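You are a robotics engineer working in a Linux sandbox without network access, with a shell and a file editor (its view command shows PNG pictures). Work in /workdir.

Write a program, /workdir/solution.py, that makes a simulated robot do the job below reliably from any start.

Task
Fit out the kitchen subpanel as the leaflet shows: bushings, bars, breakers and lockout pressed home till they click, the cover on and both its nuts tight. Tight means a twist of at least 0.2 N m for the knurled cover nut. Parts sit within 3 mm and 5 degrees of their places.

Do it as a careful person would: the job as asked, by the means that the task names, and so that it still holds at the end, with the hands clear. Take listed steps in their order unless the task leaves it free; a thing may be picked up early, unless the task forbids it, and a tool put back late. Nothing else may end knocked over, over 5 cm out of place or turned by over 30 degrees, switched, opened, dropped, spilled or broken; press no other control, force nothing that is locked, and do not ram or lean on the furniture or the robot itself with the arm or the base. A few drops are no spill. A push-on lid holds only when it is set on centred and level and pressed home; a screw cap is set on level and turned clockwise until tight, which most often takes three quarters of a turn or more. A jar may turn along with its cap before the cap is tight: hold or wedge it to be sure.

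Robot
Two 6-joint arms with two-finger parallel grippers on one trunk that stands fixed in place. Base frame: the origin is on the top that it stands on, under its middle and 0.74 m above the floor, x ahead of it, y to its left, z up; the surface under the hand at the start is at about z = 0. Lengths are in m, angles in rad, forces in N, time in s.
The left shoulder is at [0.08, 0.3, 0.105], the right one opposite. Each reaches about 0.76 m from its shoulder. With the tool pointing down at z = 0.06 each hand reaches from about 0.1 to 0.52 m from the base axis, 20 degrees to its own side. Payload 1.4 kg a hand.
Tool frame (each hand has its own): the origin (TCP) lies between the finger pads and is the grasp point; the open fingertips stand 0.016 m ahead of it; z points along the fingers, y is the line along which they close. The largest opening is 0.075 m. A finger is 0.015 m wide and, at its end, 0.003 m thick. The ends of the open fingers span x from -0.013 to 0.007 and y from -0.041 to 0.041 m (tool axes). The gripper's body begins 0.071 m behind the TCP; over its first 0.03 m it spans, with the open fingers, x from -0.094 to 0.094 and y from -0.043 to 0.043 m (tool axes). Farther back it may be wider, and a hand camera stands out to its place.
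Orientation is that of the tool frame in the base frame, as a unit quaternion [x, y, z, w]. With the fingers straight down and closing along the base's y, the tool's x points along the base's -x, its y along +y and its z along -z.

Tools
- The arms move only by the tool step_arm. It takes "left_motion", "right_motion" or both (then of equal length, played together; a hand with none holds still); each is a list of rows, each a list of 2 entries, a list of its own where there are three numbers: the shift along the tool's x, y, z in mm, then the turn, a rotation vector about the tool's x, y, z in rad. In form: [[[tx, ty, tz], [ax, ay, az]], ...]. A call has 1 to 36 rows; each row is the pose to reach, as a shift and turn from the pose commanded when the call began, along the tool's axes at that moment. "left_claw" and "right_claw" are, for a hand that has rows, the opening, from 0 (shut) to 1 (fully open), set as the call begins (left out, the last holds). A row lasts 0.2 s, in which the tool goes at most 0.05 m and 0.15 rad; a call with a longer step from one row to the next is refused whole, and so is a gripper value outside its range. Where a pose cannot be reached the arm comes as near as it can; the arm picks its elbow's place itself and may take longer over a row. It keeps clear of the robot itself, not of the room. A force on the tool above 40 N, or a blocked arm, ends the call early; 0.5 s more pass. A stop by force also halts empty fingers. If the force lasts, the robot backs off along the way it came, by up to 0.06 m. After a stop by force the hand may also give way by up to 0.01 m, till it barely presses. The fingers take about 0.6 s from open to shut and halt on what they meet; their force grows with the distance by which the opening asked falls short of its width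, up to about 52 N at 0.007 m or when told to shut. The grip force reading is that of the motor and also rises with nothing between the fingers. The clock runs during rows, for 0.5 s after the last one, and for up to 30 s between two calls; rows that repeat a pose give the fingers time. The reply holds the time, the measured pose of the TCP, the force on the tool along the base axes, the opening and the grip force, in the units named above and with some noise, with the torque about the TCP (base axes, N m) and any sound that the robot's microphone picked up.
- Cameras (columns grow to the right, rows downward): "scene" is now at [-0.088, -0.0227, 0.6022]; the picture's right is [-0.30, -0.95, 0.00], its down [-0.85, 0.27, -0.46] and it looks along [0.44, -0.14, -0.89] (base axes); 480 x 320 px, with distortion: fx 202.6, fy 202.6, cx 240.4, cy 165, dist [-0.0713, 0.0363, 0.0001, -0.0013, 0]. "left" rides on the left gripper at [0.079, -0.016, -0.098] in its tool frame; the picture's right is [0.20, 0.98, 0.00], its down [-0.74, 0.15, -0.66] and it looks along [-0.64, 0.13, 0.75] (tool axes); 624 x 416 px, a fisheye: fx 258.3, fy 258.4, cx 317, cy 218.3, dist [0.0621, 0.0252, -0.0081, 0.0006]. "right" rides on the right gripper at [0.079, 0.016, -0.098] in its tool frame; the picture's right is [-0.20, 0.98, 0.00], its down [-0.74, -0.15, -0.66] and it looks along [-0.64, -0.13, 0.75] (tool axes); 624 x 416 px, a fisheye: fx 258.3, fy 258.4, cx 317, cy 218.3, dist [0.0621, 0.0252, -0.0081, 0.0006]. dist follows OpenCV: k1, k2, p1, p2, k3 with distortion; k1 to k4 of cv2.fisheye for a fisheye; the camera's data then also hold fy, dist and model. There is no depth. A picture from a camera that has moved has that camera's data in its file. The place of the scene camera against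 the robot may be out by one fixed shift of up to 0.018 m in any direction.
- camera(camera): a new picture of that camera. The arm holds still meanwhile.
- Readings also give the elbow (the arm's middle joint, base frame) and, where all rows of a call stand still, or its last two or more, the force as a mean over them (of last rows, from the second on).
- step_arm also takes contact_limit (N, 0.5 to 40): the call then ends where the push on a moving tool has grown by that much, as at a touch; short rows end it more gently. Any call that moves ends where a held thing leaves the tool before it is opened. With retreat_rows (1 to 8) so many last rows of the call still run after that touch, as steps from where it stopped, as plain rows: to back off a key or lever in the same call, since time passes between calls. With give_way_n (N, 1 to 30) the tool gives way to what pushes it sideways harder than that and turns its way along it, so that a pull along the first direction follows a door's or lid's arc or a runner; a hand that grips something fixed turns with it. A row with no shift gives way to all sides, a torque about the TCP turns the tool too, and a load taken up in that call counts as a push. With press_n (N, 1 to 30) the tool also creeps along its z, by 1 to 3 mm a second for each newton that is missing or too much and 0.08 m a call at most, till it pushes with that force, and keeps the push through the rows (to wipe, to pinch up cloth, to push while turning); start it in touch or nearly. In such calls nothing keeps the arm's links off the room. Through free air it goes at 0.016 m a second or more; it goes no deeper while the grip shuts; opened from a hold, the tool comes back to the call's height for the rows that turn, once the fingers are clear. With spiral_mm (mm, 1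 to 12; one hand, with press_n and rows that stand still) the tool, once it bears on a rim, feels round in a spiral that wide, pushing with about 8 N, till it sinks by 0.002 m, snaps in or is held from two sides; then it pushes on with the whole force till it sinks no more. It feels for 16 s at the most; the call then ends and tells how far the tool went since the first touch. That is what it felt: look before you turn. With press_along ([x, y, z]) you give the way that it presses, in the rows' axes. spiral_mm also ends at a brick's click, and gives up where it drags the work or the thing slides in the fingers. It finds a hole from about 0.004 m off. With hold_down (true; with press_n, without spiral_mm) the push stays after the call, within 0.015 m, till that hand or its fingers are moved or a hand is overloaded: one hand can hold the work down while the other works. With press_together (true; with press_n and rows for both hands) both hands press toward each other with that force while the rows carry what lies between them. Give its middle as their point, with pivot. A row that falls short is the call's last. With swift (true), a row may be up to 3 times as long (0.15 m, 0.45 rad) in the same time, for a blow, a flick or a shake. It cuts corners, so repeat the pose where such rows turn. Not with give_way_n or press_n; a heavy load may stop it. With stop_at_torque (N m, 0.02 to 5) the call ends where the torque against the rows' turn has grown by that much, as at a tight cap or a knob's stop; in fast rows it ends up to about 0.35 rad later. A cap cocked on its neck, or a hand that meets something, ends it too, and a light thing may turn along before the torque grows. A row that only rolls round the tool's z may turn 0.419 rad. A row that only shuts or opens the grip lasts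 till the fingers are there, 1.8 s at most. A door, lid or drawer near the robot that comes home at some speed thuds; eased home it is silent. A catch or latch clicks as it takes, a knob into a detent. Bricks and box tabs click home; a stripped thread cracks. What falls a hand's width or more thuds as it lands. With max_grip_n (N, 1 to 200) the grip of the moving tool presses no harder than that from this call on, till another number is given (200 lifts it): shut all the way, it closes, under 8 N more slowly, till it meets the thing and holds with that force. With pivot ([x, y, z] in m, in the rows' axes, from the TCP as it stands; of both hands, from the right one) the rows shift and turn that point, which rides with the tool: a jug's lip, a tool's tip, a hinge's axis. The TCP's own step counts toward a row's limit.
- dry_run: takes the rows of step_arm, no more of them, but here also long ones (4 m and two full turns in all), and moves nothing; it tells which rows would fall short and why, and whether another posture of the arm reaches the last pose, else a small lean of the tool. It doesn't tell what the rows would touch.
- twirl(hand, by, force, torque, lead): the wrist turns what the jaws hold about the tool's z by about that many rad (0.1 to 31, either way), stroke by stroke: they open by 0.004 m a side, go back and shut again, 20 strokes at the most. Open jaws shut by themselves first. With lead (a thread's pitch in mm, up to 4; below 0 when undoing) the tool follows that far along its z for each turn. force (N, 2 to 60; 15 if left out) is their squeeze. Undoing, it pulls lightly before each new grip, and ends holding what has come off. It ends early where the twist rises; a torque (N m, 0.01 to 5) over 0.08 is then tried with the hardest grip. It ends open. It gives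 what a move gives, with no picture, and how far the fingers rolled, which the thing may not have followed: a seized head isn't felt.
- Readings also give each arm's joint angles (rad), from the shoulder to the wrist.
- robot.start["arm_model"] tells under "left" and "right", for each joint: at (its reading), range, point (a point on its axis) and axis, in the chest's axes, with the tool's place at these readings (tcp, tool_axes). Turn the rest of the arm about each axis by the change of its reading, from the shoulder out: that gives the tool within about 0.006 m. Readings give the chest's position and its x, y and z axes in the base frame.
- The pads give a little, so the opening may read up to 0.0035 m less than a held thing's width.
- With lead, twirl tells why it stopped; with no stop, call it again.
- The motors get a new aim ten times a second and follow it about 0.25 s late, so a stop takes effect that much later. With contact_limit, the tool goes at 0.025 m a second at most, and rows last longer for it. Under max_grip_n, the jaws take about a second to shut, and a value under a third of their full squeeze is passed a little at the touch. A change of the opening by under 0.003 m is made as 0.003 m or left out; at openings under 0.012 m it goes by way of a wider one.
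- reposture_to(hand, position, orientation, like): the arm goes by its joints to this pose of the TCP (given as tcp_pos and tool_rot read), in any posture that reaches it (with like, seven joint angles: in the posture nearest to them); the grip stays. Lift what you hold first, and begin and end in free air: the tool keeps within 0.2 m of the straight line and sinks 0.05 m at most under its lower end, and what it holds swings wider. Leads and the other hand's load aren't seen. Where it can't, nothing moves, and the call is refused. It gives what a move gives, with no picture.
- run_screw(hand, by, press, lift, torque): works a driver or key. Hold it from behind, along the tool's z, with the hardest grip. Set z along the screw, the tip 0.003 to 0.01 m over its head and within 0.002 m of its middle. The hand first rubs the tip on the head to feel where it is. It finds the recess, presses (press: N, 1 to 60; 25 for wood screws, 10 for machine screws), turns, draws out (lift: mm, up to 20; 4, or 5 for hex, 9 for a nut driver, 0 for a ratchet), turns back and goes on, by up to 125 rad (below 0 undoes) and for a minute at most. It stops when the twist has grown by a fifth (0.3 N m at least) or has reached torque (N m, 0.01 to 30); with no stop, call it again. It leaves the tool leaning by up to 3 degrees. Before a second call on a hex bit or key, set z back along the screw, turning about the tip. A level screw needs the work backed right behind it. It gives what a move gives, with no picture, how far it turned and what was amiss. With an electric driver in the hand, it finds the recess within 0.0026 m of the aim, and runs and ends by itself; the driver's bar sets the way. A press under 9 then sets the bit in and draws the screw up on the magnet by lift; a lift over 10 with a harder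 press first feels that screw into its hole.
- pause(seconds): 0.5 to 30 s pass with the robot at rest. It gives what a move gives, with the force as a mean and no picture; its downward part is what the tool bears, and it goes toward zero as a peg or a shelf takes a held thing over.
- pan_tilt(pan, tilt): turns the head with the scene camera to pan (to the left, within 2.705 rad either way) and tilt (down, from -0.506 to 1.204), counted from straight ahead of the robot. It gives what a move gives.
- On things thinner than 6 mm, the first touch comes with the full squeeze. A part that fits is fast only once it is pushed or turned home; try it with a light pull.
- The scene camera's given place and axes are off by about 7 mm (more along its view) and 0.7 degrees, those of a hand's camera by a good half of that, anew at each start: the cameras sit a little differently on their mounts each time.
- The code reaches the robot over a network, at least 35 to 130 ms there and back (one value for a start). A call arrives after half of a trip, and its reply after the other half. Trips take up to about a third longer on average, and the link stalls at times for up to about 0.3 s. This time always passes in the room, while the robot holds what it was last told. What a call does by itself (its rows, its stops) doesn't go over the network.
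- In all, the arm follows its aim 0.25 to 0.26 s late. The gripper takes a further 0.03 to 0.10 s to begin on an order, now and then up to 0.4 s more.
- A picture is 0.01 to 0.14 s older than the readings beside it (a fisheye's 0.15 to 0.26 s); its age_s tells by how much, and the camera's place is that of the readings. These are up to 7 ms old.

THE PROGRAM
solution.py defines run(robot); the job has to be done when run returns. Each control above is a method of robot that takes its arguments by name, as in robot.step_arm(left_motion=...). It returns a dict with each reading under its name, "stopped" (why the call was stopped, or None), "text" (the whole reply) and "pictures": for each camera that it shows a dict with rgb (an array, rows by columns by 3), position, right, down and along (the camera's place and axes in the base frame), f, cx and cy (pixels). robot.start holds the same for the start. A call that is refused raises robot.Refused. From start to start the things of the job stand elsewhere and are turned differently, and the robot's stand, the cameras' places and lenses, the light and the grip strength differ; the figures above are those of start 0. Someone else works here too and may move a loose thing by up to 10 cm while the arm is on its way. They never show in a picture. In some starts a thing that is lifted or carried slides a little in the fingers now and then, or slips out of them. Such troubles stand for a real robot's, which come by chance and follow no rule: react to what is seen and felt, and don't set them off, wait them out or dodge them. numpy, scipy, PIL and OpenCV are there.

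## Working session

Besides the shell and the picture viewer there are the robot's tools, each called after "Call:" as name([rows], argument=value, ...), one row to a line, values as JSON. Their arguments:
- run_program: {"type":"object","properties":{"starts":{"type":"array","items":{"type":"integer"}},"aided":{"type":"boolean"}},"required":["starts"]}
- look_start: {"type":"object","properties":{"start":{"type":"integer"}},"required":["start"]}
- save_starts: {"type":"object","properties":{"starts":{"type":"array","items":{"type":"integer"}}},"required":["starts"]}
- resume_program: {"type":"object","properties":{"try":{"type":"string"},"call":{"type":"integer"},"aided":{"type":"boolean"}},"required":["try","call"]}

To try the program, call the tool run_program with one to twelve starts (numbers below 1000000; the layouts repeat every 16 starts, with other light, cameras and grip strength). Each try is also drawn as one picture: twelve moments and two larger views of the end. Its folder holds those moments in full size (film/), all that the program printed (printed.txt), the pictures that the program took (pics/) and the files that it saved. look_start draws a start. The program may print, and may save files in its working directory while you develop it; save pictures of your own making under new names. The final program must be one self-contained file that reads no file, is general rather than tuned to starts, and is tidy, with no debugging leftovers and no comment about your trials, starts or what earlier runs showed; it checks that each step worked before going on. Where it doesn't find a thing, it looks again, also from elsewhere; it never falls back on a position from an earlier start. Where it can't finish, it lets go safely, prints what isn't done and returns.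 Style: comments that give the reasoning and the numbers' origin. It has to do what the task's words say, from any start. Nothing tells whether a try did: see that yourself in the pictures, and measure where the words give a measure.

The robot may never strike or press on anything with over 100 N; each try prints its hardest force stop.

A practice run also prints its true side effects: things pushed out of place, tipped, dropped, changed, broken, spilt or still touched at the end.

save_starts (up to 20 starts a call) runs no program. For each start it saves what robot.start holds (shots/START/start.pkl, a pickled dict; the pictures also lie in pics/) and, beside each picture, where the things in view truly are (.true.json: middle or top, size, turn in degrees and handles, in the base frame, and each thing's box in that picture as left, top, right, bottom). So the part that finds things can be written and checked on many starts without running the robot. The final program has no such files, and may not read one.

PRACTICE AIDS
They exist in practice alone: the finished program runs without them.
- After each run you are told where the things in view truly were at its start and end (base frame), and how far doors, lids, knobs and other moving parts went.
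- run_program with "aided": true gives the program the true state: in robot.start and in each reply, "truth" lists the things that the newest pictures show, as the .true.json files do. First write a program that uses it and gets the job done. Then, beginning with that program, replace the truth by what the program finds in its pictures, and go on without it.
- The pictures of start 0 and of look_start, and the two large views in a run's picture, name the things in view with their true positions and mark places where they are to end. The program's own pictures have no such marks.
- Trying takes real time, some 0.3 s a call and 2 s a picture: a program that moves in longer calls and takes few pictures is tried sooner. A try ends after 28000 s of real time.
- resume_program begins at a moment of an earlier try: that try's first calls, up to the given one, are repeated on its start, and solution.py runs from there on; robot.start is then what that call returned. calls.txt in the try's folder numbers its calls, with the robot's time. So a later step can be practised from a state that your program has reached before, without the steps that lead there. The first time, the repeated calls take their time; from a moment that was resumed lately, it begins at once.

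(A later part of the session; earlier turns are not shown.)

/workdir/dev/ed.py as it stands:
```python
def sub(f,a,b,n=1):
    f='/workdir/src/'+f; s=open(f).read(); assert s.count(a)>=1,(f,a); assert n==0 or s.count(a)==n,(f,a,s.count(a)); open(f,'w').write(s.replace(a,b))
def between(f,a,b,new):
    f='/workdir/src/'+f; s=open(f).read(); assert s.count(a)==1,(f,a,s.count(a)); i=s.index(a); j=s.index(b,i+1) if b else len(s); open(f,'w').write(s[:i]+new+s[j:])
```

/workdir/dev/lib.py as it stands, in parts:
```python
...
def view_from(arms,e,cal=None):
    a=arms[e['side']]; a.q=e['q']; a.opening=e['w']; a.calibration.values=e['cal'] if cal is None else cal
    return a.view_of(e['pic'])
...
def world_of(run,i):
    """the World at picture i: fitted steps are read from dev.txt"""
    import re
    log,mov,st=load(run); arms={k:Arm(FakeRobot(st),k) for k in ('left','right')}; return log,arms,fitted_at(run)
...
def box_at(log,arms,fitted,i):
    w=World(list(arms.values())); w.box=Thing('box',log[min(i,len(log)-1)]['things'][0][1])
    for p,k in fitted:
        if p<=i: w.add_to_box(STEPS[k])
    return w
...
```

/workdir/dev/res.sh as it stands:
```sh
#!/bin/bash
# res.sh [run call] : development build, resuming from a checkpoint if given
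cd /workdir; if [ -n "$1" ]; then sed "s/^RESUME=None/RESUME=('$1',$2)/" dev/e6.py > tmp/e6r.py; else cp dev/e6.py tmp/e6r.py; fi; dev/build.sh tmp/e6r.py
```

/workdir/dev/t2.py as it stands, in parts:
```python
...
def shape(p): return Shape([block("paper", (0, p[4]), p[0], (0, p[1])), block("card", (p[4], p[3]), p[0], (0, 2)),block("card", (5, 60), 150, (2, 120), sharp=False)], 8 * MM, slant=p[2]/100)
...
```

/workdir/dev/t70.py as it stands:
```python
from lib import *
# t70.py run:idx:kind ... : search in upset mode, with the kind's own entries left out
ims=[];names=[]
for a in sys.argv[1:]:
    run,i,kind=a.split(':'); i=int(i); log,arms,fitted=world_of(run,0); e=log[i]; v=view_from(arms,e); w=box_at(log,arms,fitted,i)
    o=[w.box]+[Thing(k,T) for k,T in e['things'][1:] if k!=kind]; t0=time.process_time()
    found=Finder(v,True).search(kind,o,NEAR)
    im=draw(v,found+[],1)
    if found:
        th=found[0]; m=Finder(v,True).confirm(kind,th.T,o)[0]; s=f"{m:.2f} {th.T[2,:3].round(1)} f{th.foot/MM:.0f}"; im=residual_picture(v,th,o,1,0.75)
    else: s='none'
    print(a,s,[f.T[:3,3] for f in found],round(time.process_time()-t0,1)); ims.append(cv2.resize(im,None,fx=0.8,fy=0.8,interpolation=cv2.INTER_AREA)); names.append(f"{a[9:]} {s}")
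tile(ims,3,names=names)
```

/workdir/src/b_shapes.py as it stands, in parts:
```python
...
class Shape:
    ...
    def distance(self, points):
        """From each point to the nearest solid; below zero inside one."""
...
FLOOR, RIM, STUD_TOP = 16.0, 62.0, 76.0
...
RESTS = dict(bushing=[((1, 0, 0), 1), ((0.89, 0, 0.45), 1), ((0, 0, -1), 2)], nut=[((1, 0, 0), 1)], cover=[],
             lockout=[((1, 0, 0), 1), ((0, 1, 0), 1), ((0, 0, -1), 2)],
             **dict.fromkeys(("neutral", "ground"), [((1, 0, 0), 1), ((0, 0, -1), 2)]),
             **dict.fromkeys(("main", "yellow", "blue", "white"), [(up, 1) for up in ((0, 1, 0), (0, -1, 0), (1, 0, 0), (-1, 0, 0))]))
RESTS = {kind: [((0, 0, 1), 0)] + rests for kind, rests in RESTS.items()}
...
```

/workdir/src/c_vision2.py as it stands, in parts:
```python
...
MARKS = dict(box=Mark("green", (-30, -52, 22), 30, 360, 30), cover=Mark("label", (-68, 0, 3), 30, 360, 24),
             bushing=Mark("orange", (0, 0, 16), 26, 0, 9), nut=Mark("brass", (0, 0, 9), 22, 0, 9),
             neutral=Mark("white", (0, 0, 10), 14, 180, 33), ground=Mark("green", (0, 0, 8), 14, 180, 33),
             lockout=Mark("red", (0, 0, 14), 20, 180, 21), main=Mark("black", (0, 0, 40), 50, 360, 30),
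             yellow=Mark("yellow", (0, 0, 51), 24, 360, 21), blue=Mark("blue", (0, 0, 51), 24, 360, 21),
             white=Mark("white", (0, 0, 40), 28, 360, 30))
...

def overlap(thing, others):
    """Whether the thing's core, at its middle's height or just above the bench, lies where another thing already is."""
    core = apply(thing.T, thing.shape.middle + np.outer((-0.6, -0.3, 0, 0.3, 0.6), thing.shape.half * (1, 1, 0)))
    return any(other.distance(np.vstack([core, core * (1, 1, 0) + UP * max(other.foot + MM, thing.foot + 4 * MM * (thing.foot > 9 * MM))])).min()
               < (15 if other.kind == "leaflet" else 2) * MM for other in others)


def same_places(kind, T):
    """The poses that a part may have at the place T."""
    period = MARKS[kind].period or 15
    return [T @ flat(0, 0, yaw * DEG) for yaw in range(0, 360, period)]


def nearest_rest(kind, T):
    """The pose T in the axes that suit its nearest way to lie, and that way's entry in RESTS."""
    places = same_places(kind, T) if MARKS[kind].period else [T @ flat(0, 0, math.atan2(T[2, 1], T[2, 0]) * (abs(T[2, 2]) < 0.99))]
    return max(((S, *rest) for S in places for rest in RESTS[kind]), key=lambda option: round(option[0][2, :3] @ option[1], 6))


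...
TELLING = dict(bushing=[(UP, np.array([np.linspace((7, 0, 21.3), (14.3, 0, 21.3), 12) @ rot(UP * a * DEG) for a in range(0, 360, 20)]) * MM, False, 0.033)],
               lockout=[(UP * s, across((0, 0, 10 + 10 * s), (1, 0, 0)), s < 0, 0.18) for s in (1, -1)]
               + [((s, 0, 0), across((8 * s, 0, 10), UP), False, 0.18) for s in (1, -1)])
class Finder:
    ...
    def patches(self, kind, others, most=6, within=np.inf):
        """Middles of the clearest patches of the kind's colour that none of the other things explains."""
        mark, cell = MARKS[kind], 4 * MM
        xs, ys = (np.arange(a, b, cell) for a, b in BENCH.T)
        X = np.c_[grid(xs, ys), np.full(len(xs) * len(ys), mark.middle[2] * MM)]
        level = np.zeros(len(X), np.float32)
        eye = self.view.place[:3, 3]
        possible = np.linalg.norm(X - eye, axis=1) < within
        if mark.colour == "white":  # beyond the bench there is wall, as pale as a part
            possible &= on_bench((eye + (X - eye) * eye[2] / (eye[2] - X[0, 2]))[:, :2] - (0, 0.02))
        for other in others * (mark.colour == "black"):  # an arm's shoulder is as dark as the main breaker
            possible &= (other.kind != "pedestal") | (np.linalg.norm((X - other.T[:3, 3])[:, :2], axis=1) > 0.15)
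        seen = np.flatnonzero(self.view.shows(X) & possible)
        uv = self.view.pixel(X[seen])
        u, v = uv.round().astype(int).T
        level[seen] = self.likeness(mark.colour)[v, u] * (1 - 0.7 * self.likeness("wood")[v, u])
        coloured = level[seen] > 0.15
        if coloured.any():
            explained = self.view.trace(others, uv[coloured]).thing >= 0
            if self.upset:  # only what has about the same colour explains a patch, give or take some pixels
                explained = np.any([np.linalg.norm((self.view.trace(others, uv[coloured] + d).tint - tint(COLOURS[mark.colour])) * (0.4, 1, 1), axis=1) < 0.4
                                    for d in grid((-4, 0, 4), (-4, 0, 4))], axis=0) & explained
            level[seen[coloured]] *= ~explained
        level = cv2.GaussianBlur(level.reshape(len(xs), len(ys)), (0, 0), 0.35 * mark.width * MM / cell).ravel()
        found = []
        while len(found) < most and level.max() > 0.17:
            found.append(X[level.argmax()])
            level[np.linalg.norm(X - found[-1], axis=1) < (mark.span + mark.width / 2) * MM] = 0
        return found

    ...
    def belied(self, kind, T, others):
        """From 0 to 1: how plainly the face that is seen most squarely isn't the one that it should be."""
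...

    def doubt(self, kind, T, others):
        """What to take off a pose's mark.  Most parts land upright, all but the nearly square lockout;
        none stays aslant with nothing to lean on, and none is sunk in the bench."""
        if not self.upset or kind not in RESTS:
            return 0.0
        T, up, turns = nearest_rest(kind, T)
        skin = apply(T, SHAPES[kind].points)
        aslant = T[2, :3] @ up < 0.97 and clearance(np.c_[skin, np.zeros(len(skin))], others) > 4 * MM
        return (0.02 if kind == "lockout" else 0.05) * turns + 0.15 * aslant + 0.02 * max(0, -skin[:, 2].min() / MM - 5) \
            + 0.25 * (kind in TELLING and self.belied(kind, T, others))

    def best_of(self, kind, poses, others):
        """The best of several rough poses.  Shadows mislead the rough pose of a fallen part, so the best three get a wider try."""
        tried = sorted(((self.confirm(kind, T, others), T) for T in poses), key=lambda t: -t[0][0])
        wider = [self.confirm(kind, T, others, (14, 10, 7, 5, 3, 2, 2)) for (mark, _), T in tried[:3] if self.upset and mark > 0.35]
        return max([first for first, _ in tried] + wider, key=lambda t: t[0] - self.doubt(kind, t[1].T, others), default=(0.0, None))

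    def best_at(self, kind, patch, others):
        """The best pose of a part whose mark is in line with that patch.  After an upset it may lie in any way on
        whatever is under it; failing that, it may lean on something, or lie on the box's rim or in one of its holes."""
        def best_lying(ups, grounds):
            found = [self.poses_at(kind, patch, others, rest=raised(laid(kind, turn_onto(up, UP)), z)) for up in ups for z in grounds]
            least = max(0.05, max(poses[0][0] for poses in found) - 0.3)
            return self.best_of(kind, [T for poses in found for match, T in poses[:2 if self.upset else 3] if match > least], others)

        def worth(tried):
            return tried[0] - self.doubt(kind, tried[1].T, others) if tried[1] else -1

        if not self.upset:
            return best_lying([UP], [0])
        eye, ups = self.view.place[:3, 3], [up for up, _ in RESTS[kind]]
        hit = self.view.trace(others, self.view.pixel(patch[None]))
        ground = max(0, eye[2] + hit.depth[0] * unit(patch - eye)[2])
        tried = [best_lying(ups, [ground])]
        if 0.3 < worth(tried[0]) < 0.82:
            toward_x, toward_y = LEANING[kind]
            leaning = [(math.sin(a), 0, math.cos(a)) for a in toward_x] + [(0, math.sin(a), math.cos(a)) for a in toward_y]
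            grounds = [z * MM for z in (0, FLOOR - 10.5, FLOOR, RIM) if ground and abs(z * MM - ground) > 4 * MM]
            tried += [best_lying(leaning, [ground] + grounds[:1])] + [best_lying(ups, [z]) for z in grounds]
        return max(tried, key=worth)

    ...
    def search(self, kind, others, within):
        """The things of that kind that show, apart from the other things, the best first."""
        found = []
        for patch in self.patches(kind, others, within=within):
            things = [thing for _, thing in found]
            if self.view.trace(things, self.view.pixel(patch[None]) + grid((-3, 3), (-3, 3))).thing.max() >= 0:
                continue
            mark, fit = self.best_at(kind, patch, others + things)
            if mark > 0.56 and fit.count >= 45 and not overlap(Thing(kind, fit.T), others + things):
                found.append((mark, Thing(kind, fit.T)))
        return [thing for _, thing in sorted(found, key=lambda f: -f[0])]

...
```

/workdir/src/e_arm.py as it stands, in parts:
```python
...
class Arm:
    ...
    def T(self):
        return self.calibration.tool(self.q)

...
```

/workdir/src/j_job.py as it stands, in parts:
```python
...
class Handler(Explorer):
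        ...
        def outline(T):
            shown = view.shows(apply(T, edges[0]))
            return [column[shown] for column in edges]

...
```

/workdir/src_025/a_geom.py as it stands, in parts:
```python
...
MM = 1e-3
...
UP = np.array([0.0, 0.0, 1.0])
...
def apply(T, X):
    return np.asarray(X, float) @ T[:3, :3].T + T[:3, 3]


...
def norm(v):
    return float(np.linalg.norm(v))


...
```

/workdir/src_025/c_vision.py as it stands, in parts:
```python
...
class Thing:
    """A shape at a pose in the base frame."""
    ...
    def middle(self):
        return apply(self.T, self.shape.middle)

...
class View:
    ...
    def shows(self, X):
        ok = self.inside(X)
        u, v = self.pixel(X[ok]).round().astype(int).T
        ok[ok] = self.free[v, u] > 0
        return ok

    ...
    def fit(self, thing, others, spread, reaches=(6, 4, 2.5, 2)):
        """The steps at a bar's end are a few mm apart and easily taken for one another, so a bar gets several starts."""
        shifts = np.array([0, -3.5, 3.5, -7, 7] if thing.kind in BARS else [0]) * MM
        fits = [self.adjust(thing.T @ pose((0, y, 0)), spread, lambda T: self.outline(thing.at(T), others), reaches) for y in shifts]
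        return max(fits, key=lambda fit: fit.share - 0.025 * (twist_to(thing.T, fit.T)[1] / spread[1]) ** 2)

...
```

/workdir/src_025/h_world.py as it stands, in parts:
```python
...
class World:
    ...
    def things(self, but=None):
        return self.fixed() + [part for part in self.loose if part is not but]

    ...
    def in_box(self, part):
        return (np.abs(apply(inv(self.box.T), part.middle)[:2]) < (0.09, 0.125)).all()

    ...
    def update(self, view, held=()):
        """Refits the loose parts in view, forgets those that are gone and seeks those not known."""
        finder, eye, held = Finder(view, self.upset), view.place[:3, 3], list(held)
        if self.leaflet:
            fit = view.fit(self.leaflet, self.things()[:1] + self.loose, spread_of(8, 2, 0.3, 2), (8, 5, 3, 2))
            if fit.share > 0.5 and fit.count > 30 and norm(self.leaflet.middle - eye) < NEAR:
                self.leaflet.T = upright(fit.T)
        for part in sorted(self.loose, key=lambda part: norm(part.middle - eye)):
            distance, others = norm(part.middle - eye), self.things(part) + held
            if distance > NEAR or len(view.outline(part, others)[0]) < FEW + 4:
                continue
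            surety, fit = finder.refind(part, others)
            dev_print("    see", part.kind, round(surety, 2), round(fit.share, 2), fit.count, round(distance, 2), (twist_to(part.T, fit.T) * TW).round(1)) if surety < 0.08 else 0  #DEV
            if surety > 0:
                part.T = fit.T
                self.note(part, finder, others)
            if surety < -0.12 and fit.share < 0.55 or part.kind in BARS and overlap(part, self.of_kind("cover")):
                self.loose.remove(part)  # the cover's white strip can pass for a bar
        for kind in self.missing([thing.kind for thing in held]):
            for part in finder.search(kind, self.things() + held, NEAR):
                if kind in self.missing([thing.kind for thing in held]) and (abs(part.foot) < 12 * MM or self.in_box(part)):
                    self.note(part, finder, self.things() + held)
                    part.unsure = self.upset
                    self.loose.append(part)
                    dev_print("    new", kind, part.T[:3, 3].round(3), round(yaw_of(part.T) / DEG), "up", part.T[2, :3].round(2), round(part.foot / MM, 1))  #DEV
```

```bash
cd /workdir/dev && cat > /tmp/p1.py <<'EOF'
from ed import *
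between('c_vision2.py','def overlap(thing, others):','def same_places','''def overlap(thing, others):
    """Whether the thing's core, or the foot under it, lies where another thing already is."""
    core = apply(thing.T, thing.shape.middle + np.outer((-0.6, -0.3, 0, 0.3, 0.6), thing.shape.half * (1, 1, 0))) + UP * 4 * MM
    foot = core[:0] if thing.kind == "cover" else core * (1, 1, 0)  # the cover is wide enough to lean over other things
    return any(other.distance(np.vstack([core, foot + UP * max(other.foot + MM, thing.foot + 4 * MM * (thing.foot > 9 * MM))])).min()
               < (15 if other.kind == "leaflet" else 2) * MM for other in others)


def touches(thing, others, within):
    return any(a.distance(apply(b.T, b.shape.points)).min() < within for other in others for a, b in ((other, thing), (thing, other))
               if norm(other.middle - thing.middle) < other.shape.radius + thing.shape.radius)


''')
between('c_vision2.py','    def doubt(self','    def best_of','''    def doubt(self, kind, T, others):
        """What to take off a pose's mark.  Most parts land upright, all but the nearly square lockout;
        few stay aslant, none with nothing to lean on, and none is sunk in the bench or in another thing."""
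        if not self.upset or kind not in RESTS:
            return 0.0
        thing, (T, up, turns) = Thing(kind, T), nearest_rest(kind, T)
        aslant = 0 if T[2, :3] @ up > 0.97 else 0.04 if touches(thing, others, 4 * MM) else 0.15
        sunk = 0.02 * max(0, -thing.foot / MM - 5) + 0.15 * overlap(thing, others)
        return (0.02 if kind == "lockout" else 0.05) * turns + aslant + sunk + 0.25 * (kind in TELLING and self.belied(kind, T, others))

''')
sub('c_vision2.py','''        if 0.3 < worth(tried[0]) < 0.82:
''','''        if -1 < worth(tried[0]) < 0.8:
''')
sub('c_vision2.py','''            grounds = [z * MM for z in (0, FLOOR - 10.5, FLOOR, RIM) if ground and abs(z * MM - ground) > 4 * MM]
            tried += [best_lying(leaning, [ground] + grounds[:1])] + [best_lying(ups, [z]) for z in grounds]
''','''            grounds = [z * MM for z in (0, FLOOR - 10.5, RIM) if abs(z * MM - ground) > 4 * MM and others[0].distance(patch[None]) < 0.06]
            tried += [best_lying(leaning, [z]) for z in {0, ground}] + [best_lying(ups, [z]) for z in grounds]
''')
sub('c_vision2.py','''axis=1) > 0.15)''','''axis=1) > 0.18)''')
sub('c_vision2.py','''            if mark > 0.56 and fit.count >= 45 and not overlap(Thing(kind, fit.T), others + things):
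                found.append((mark, Thing(kind, fit.T)))
''','''            if mark > 0.56 and fit.count >= 45 and not overlap(thing := Thing(kind, fit.T), others + things) \\
                    and mark - self.doubt(kind, fit.T, others) > 0.5 and (abs(thing.foot) < 12 * MM or touches(thing, others[:1], 6 * MM)):
                found.append((mark, thing))
''')
sub('c_vision2.py','''"""The things of that kind that show, apart from the other things, the best first."""''','''"""The parts of that kind that show, the best first.  They lie on the bench or on the box, the first of the other things."""''')
sub('h_world.py',''' and (abs(part.foot) < 12 * MM or self.in_box(part)):''',''':''')
EOF
PYTHONPATH=. python /tmp/p1.py; R=025_start115; (python t70.py $R:181:main $R:278:cover $R:279:cover $R:282:cover 025_start120:227:blue 025_start120:228:blue  $R:45:bushing $R:48:bushing 025_start124:22:bushing 025_start124:23:bushing 025_start124:24:bushing 025_start124:25:bushing & keep=1 N=3 python t71.py 025_start124:22:bushing 025_start124:23:bushing > /tmp/b.txt; wait; cat /tmp/b.txt); cat t54.py
```

```text
025_start115:181:main none [] 6.0
025_start115:278:cover none [] 4.6
025_start115:279:cover 0.85 [ 0.  -0.3  0.9] f2 [array([0.365, 0.025, 0.049])] 3.5
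025_start115:282:cover 0.86 [-0.  -0.3  0.9] f2 [array([0.364, 0.024, 0.048])] 3.5
025_start120:227:blue 0.85 [ 0. -0.  1.] f-1 [array([ 0.312, -0.472, -0.001]), array([ 0.386, -0.332,  0.061])] 6.5
025_start120:228:blue 0.79 [-0. -0.  1.] f-2 [array([ 0.312, -0.472, -0.002]), array([ 0.385, -0.33 ,  0.061])] 9.8
025_start115:45:bushing 0.72 [ 0. -0.  1.] f4 [array([ 0.279, -0.225,  0.004])] 14.2
025_start115:48:bushing 0.72 [ 0. -0.  1.] f4 [array([ 0.279, -0.225,  0.004])] 13.8
025_start124:22:bushing 0.86 [ 0. -0.  1.] f-4 [array([ 0.22 , -0.362, -0.004]), array([ 0.176, -0.434, -0.004]), array([ 0.277, -0.168,  0.017])] 8.9
025_start124:23:bushing 0.86 [-0. -0.  1.] f-4 [array([ 0.174, -0.435, -0.004]), array([ 0.219, -0.363, -0.003])] 10.6
025_start124:24:bushing 0.89 [ 0. -0.  1.] f-5 [array([ 0.223, -0.362, -0.005]), array([ 0.179, -0.433, -0.005])] 8.0
025_start124:25:bushing 0.85 [0. 0. 1.] f-5 [array([ 0.221, -0.364, -0.005]), array([ 0.255, -0.17 ,  0.02 ])] 10.1
025_start124:22:bushing [ 0.396 -0.12   0.016] ground 20
   [0.4 0.  0.9] z0 match 0.67 mark 0.72 doubt 0.19 n43 up [0.51 0.   0.86] f-0 ov True
   [0.9 0.  0.4] z0 match 0.79 mark 0.64 doubt 0.20 n31 up [0.89 0.02 0.45] f1 ov True
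   [0.4 0.  0.9] z5.5 match 0.54 mark 0.62 doubt 0.19 n52 up [0.51 0.12 0.85] f5 ov True
   [ 0.6  0.  -0.8] z20 match 0.42 mark 0.47 doubt 0.14 n68 up [ 0.57  0.05 -0.82] f21 ov False
025_start124:22:bushing [ 0.396 -0.144  0.016] ground 20
   [0.4 0.  0.9] z5.5 match 0.48 mark 0.62 doubt 0.19 n50 up [ 0.5  -0.12  0.86] f5 ov True
   [0.4 0.  0.9] z0 match 0.54 mark 0.59 doubt 0.19 n46 up [ 0.49 -0.01  0.87] f-1 ov True
   [0 0 1] z16 match 0.26 mark 0.50 doubt 0.19 n58 up [-0.45  0.07  0.89] f7 ov True
   [1 0 0] z0 match 0.63 mark 0.48 doubt 0.20 n36 up [1.   0.   0.09] f1 ov True
025_start124:22:bushing [ 0.272 -0.172  0.016] ground 16
   [0.4 0.  0.9] z5.5 match 0.52 mark 0.80 doubt 0.09 n69 up [ 0.59 -0.09  0.8 ] f4 ov False
   [0.4 0.  0.9] z0 match 0.56 mark 0.80 doubt 0.24 n68 up [0.58 0.12 0.81] f3 ov True
   [0.9 0.  0.4] z16 match 0.47 mark 0.57 doubt 0.05 n80 up [0.82 0.03 0.58] f8 ov False
   [0 0 1] z5.5 match 0.47 mark 0.49 doubt 0.00 n73 up [-0. -0.  1.] f4 ov False
025_start124:23:bushing [ 0.396 -0.124  0.016] ground 20
   [0.4 0.  0.9] z0 match 0.63 mark 0.66 doubt 0.19 n34 up [0.49 0.07 0.87] f-1 ov True
   [0.4 0.  0.9] z5.5 match 0.52 mark 0.59 doubt 0.24 n49 up [0.56 0.01 0.83] f5 ov True
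   [ 0.6  0.  -0.8] z62 match 0.31 mark 0.53 doubt 0.20 n46 up [ 0.72 -0.01 -0.7 ] f66 ov False
   [ 0.6  0.  -0.8] z0 match 0.65 mark 0.57 doubt 0.29 n32 up [ 0.63  0.14 -0.77] f-2 ov True
025_start124:23:bushing [ 0.396 -0.148  0.016] ground 20
   [0.4 0.  0.9] z5.5 match 0.49 mark 0.52 doubt 0.24 n60 up [0.56 0.06 0.83] f4 ov True
   [0.9 0.  0.4] z20 match 0.42 mark 0.31 doubt 0.05 n59 up [ 0.88 -0.01  0.48] f20 ov False
   [1 0 0] z0 match 0.61 mark 0.42 doubt 0.20 n32 up [ 1.   -0.    0.09] f1 ov True
   [ 0.6  0.  -0.8] z0 match 0.56 mark 0.51 doubt 0.29 n37 up [ 0.54 -0.09 -0.84] f1 ov True
025_start124:23:bushing [ 0.396 -0.1    0.016] ground 20
   [0.4 0.  0.9] z0 match 0.55 mark 0.65 doubt 0.19 n42 up [0.49 0.07 0.87] f-2 ov True
   [0.4 0.  0.9] z5.5 match 0.45 mark 0.65 doubt 0.24 n61 up [0.59 0.02 0.81] f2 ov True
   [1 0 0] z20 match 0.41 mark 0.33 doubt 0.05 n77 up [1.   0.   0.06] f21 ov False
   [0.9 0.  0.4] z20 match 0.48 mark 0.31 doubt 0.05 n58 up [0.95 0.06 0.29] f19 ov False
from lib import *
# false positives after an upset
run=sys.argv[1]; log,arms,fitted=world_of(run,0); n=0
for i in range(int(sys.argv[2]),len(log),int(sys.argv[3])):
    e=log[i]; v=view_from(arms,e); w=box_at(log,arms,fitted,i); things=[w.box]+[Thing(k,T) for k,T in e['things'][1:]]
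    if e['held']: things.append(Thing(e['held'][0],e['T']@e['held'][1]))
    f=Finder(v,True); t0=time.time(); out=[]
    for kind in RESTS:
        for p in f.search(kind,things,NEAR):
            m,fit=f.confirm(kind,p.T,things); out.append((kind,p.middle.round(3).tolist(),p.T[2,:3].round(1).tolist(),round(p.foot*1000),round(float(m),2),fit.count))
    print(i,e['name'],'%.0fs'%(time.time()-t0),out,flush=True)
```

```bash
cd /workdir/dev && (timeout 560 python t54.py 019_start47 14 13 > /tmp/a.txt & timeout 560 python t54.py 019_start36 8 11 > /tmp/b.txt; wait; cut -c1-260 /tmp/a.txt /tmp/b.txt)
```

```text
14 survey 32s [('bushing', [0.148, -0.364, 0.01], [0.0, -0.0, 1.0], 0, 0.89, 74)]
27 pick 15s [('neutral', [0.442, -0.318, 0.056], [0.8, 0.1, 0.7], 40, 0.67, 64)]
40 align 17s []
53 press 38s [('neutral', [0.449, -0.2, 0.067], [-0.1, 0.1, 1.0], 51, 0.59, 55), ('main', [0.042, -0.03, 0.032], [0.1, -1.0, 0.0], 0, 0.62, 132)]
66 pick 46s [('neutral', [0.439, -0.263, 0.071], [0.3, 0.4, 0.9], 45, 0.82, 73)]
79 check 52s [('yellow', [0.381, -0.246, 0.054], [0.0, -0.0, 1.0], 20, 0.8, 138)]
92 pick 11s [('neutral', [0.258, 0.193, 0.034], [-0.0, 0.4, 0.9], 9, 0.67, 67)]
105 check 47s []
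118 align 31s []
8 survey 26s [('bushing', [0.188, -0.453, 0.01], [-0.0, -0.0, 1.0], -1, 0.92, 51), ('bushing', [0.128, -0.483, 0.01], [-0.0, -0.0, 1.0], -1, 0.81, 74), ('blue', [0.309, -0.41, 0.033], [-0.0, -0.0, 1.0], -1, 0.77, 194), ('blue', [0.304, -0.48, 0.034], [-0.0, -0
19 align 21s [('neutral', [0.523, -0.041, 0.027], [0.1, 0.3, 0.9], 4, 0.7, 65)]
30 align 39s [('neutral', [0.535, -0.044, 0.018], [0.2, 0.2, 1.0], -2, 0.88, 52), ('white', [0.512, -0.141, 0.051], [0.7, -0.1, 0.7], -1, 0.83, 62)]
41 check 54s [('bushing', [0.255, -0.291, 0.015], [0.0, 0.0, 1.0], 4, 0.74, 62), ('neutral', [0.499, -0.4, 0.031], [0.4, 0.3, 0.8], 7, 0.7, 94), ('white', [0.488, -0.503, 0.044], [1.0, 0.2, 0.0], 3, 0.5, 71)]
52 pick 14s [('neutral', [0.273, 0.022, 0.015], [0.1, -0.0, -1.0], 4, 0.89, 70)]
63 pick 29s []
74 pick 35s []
85 align 23s []
96 survey 21s []
107 survey 37s []
118 recover 22s [('blue', [0.263, -0.467, 0.01], [-0.0, -1.0, 0.1], -5, 0.75, 251)]
129 survey 10s []
140 survey 9s []
151 survey 4s []
162 survey 22s [('blue', [0.264, -0.466, 0.012], [-0.0, -1.0, 0.1], -4, 0.82, 242)]
173 survey 40s [('blue', [0.264, -0.466, 0.011], [-0.0, -1.0, 0.1], -5, 0.72, 251)]
184 survey 9s []
```

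```bash
cd /workdir/dev && cat > t72.py <<'EOF'
from lib import *
import collections
c=collections.defaultdict(list)
for run in ['019_start47','024_start106','025_start120']:
    log,arms,fitted=world_of(run,0)
    for i in range(8,len(log),3):
        e=log[i]; v=view_from(arms,e); w=box_at(log,arms,fitted,i); things=[w.box]+[Thing(k,T) for k,T in e['things'][1:]]
        for t in things:
            if t.kind in('neutral','white','main') and norm(t.middle-v.place[:3,3])<0.34 and v.shows(t.middle[None])[0]: c[t.kind].append(len(v.outline(t,[o for o in things if o is not t])[0]))
for k,x in c.items(): print(k,len(x),np.percentile(x,[5,10,25,50,75]))
EOF
python t72.py
```

```text
white 38 [ 63.7  102.5  121.   145.   157.75]
main 33 [139.4 156.  189.  236.  250. ]
neutral 25 [ 86.   88.4  97.  141.  164. ]
```

```bash
cd /workdir/dev && cat > /tmp/p1.py <<'EOF'
from ed import *
sub('c_vision2.py','''        found = []
        for patch in self.patches(kind, others, within=within):''','''        # In the many ways that it may have fallen, a pale part fits a scrap of paper too, but with under 85 edge points.
        found, least = [], 85 if self.upset and MARKS[kind].colour in ("white", "black") else 45
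        for patch in self.patches(kind, others, within=within):''')
sub('c_vision2.py','fit.count >= 45 and not overlap(thing','fit.count >= least and not overlap(thing')
EOF
PYTHONPATH=. python /tmp/p1.py; cd /workdir; cp -r src src_026; dev/res.sh
```

```text
(no output)
```

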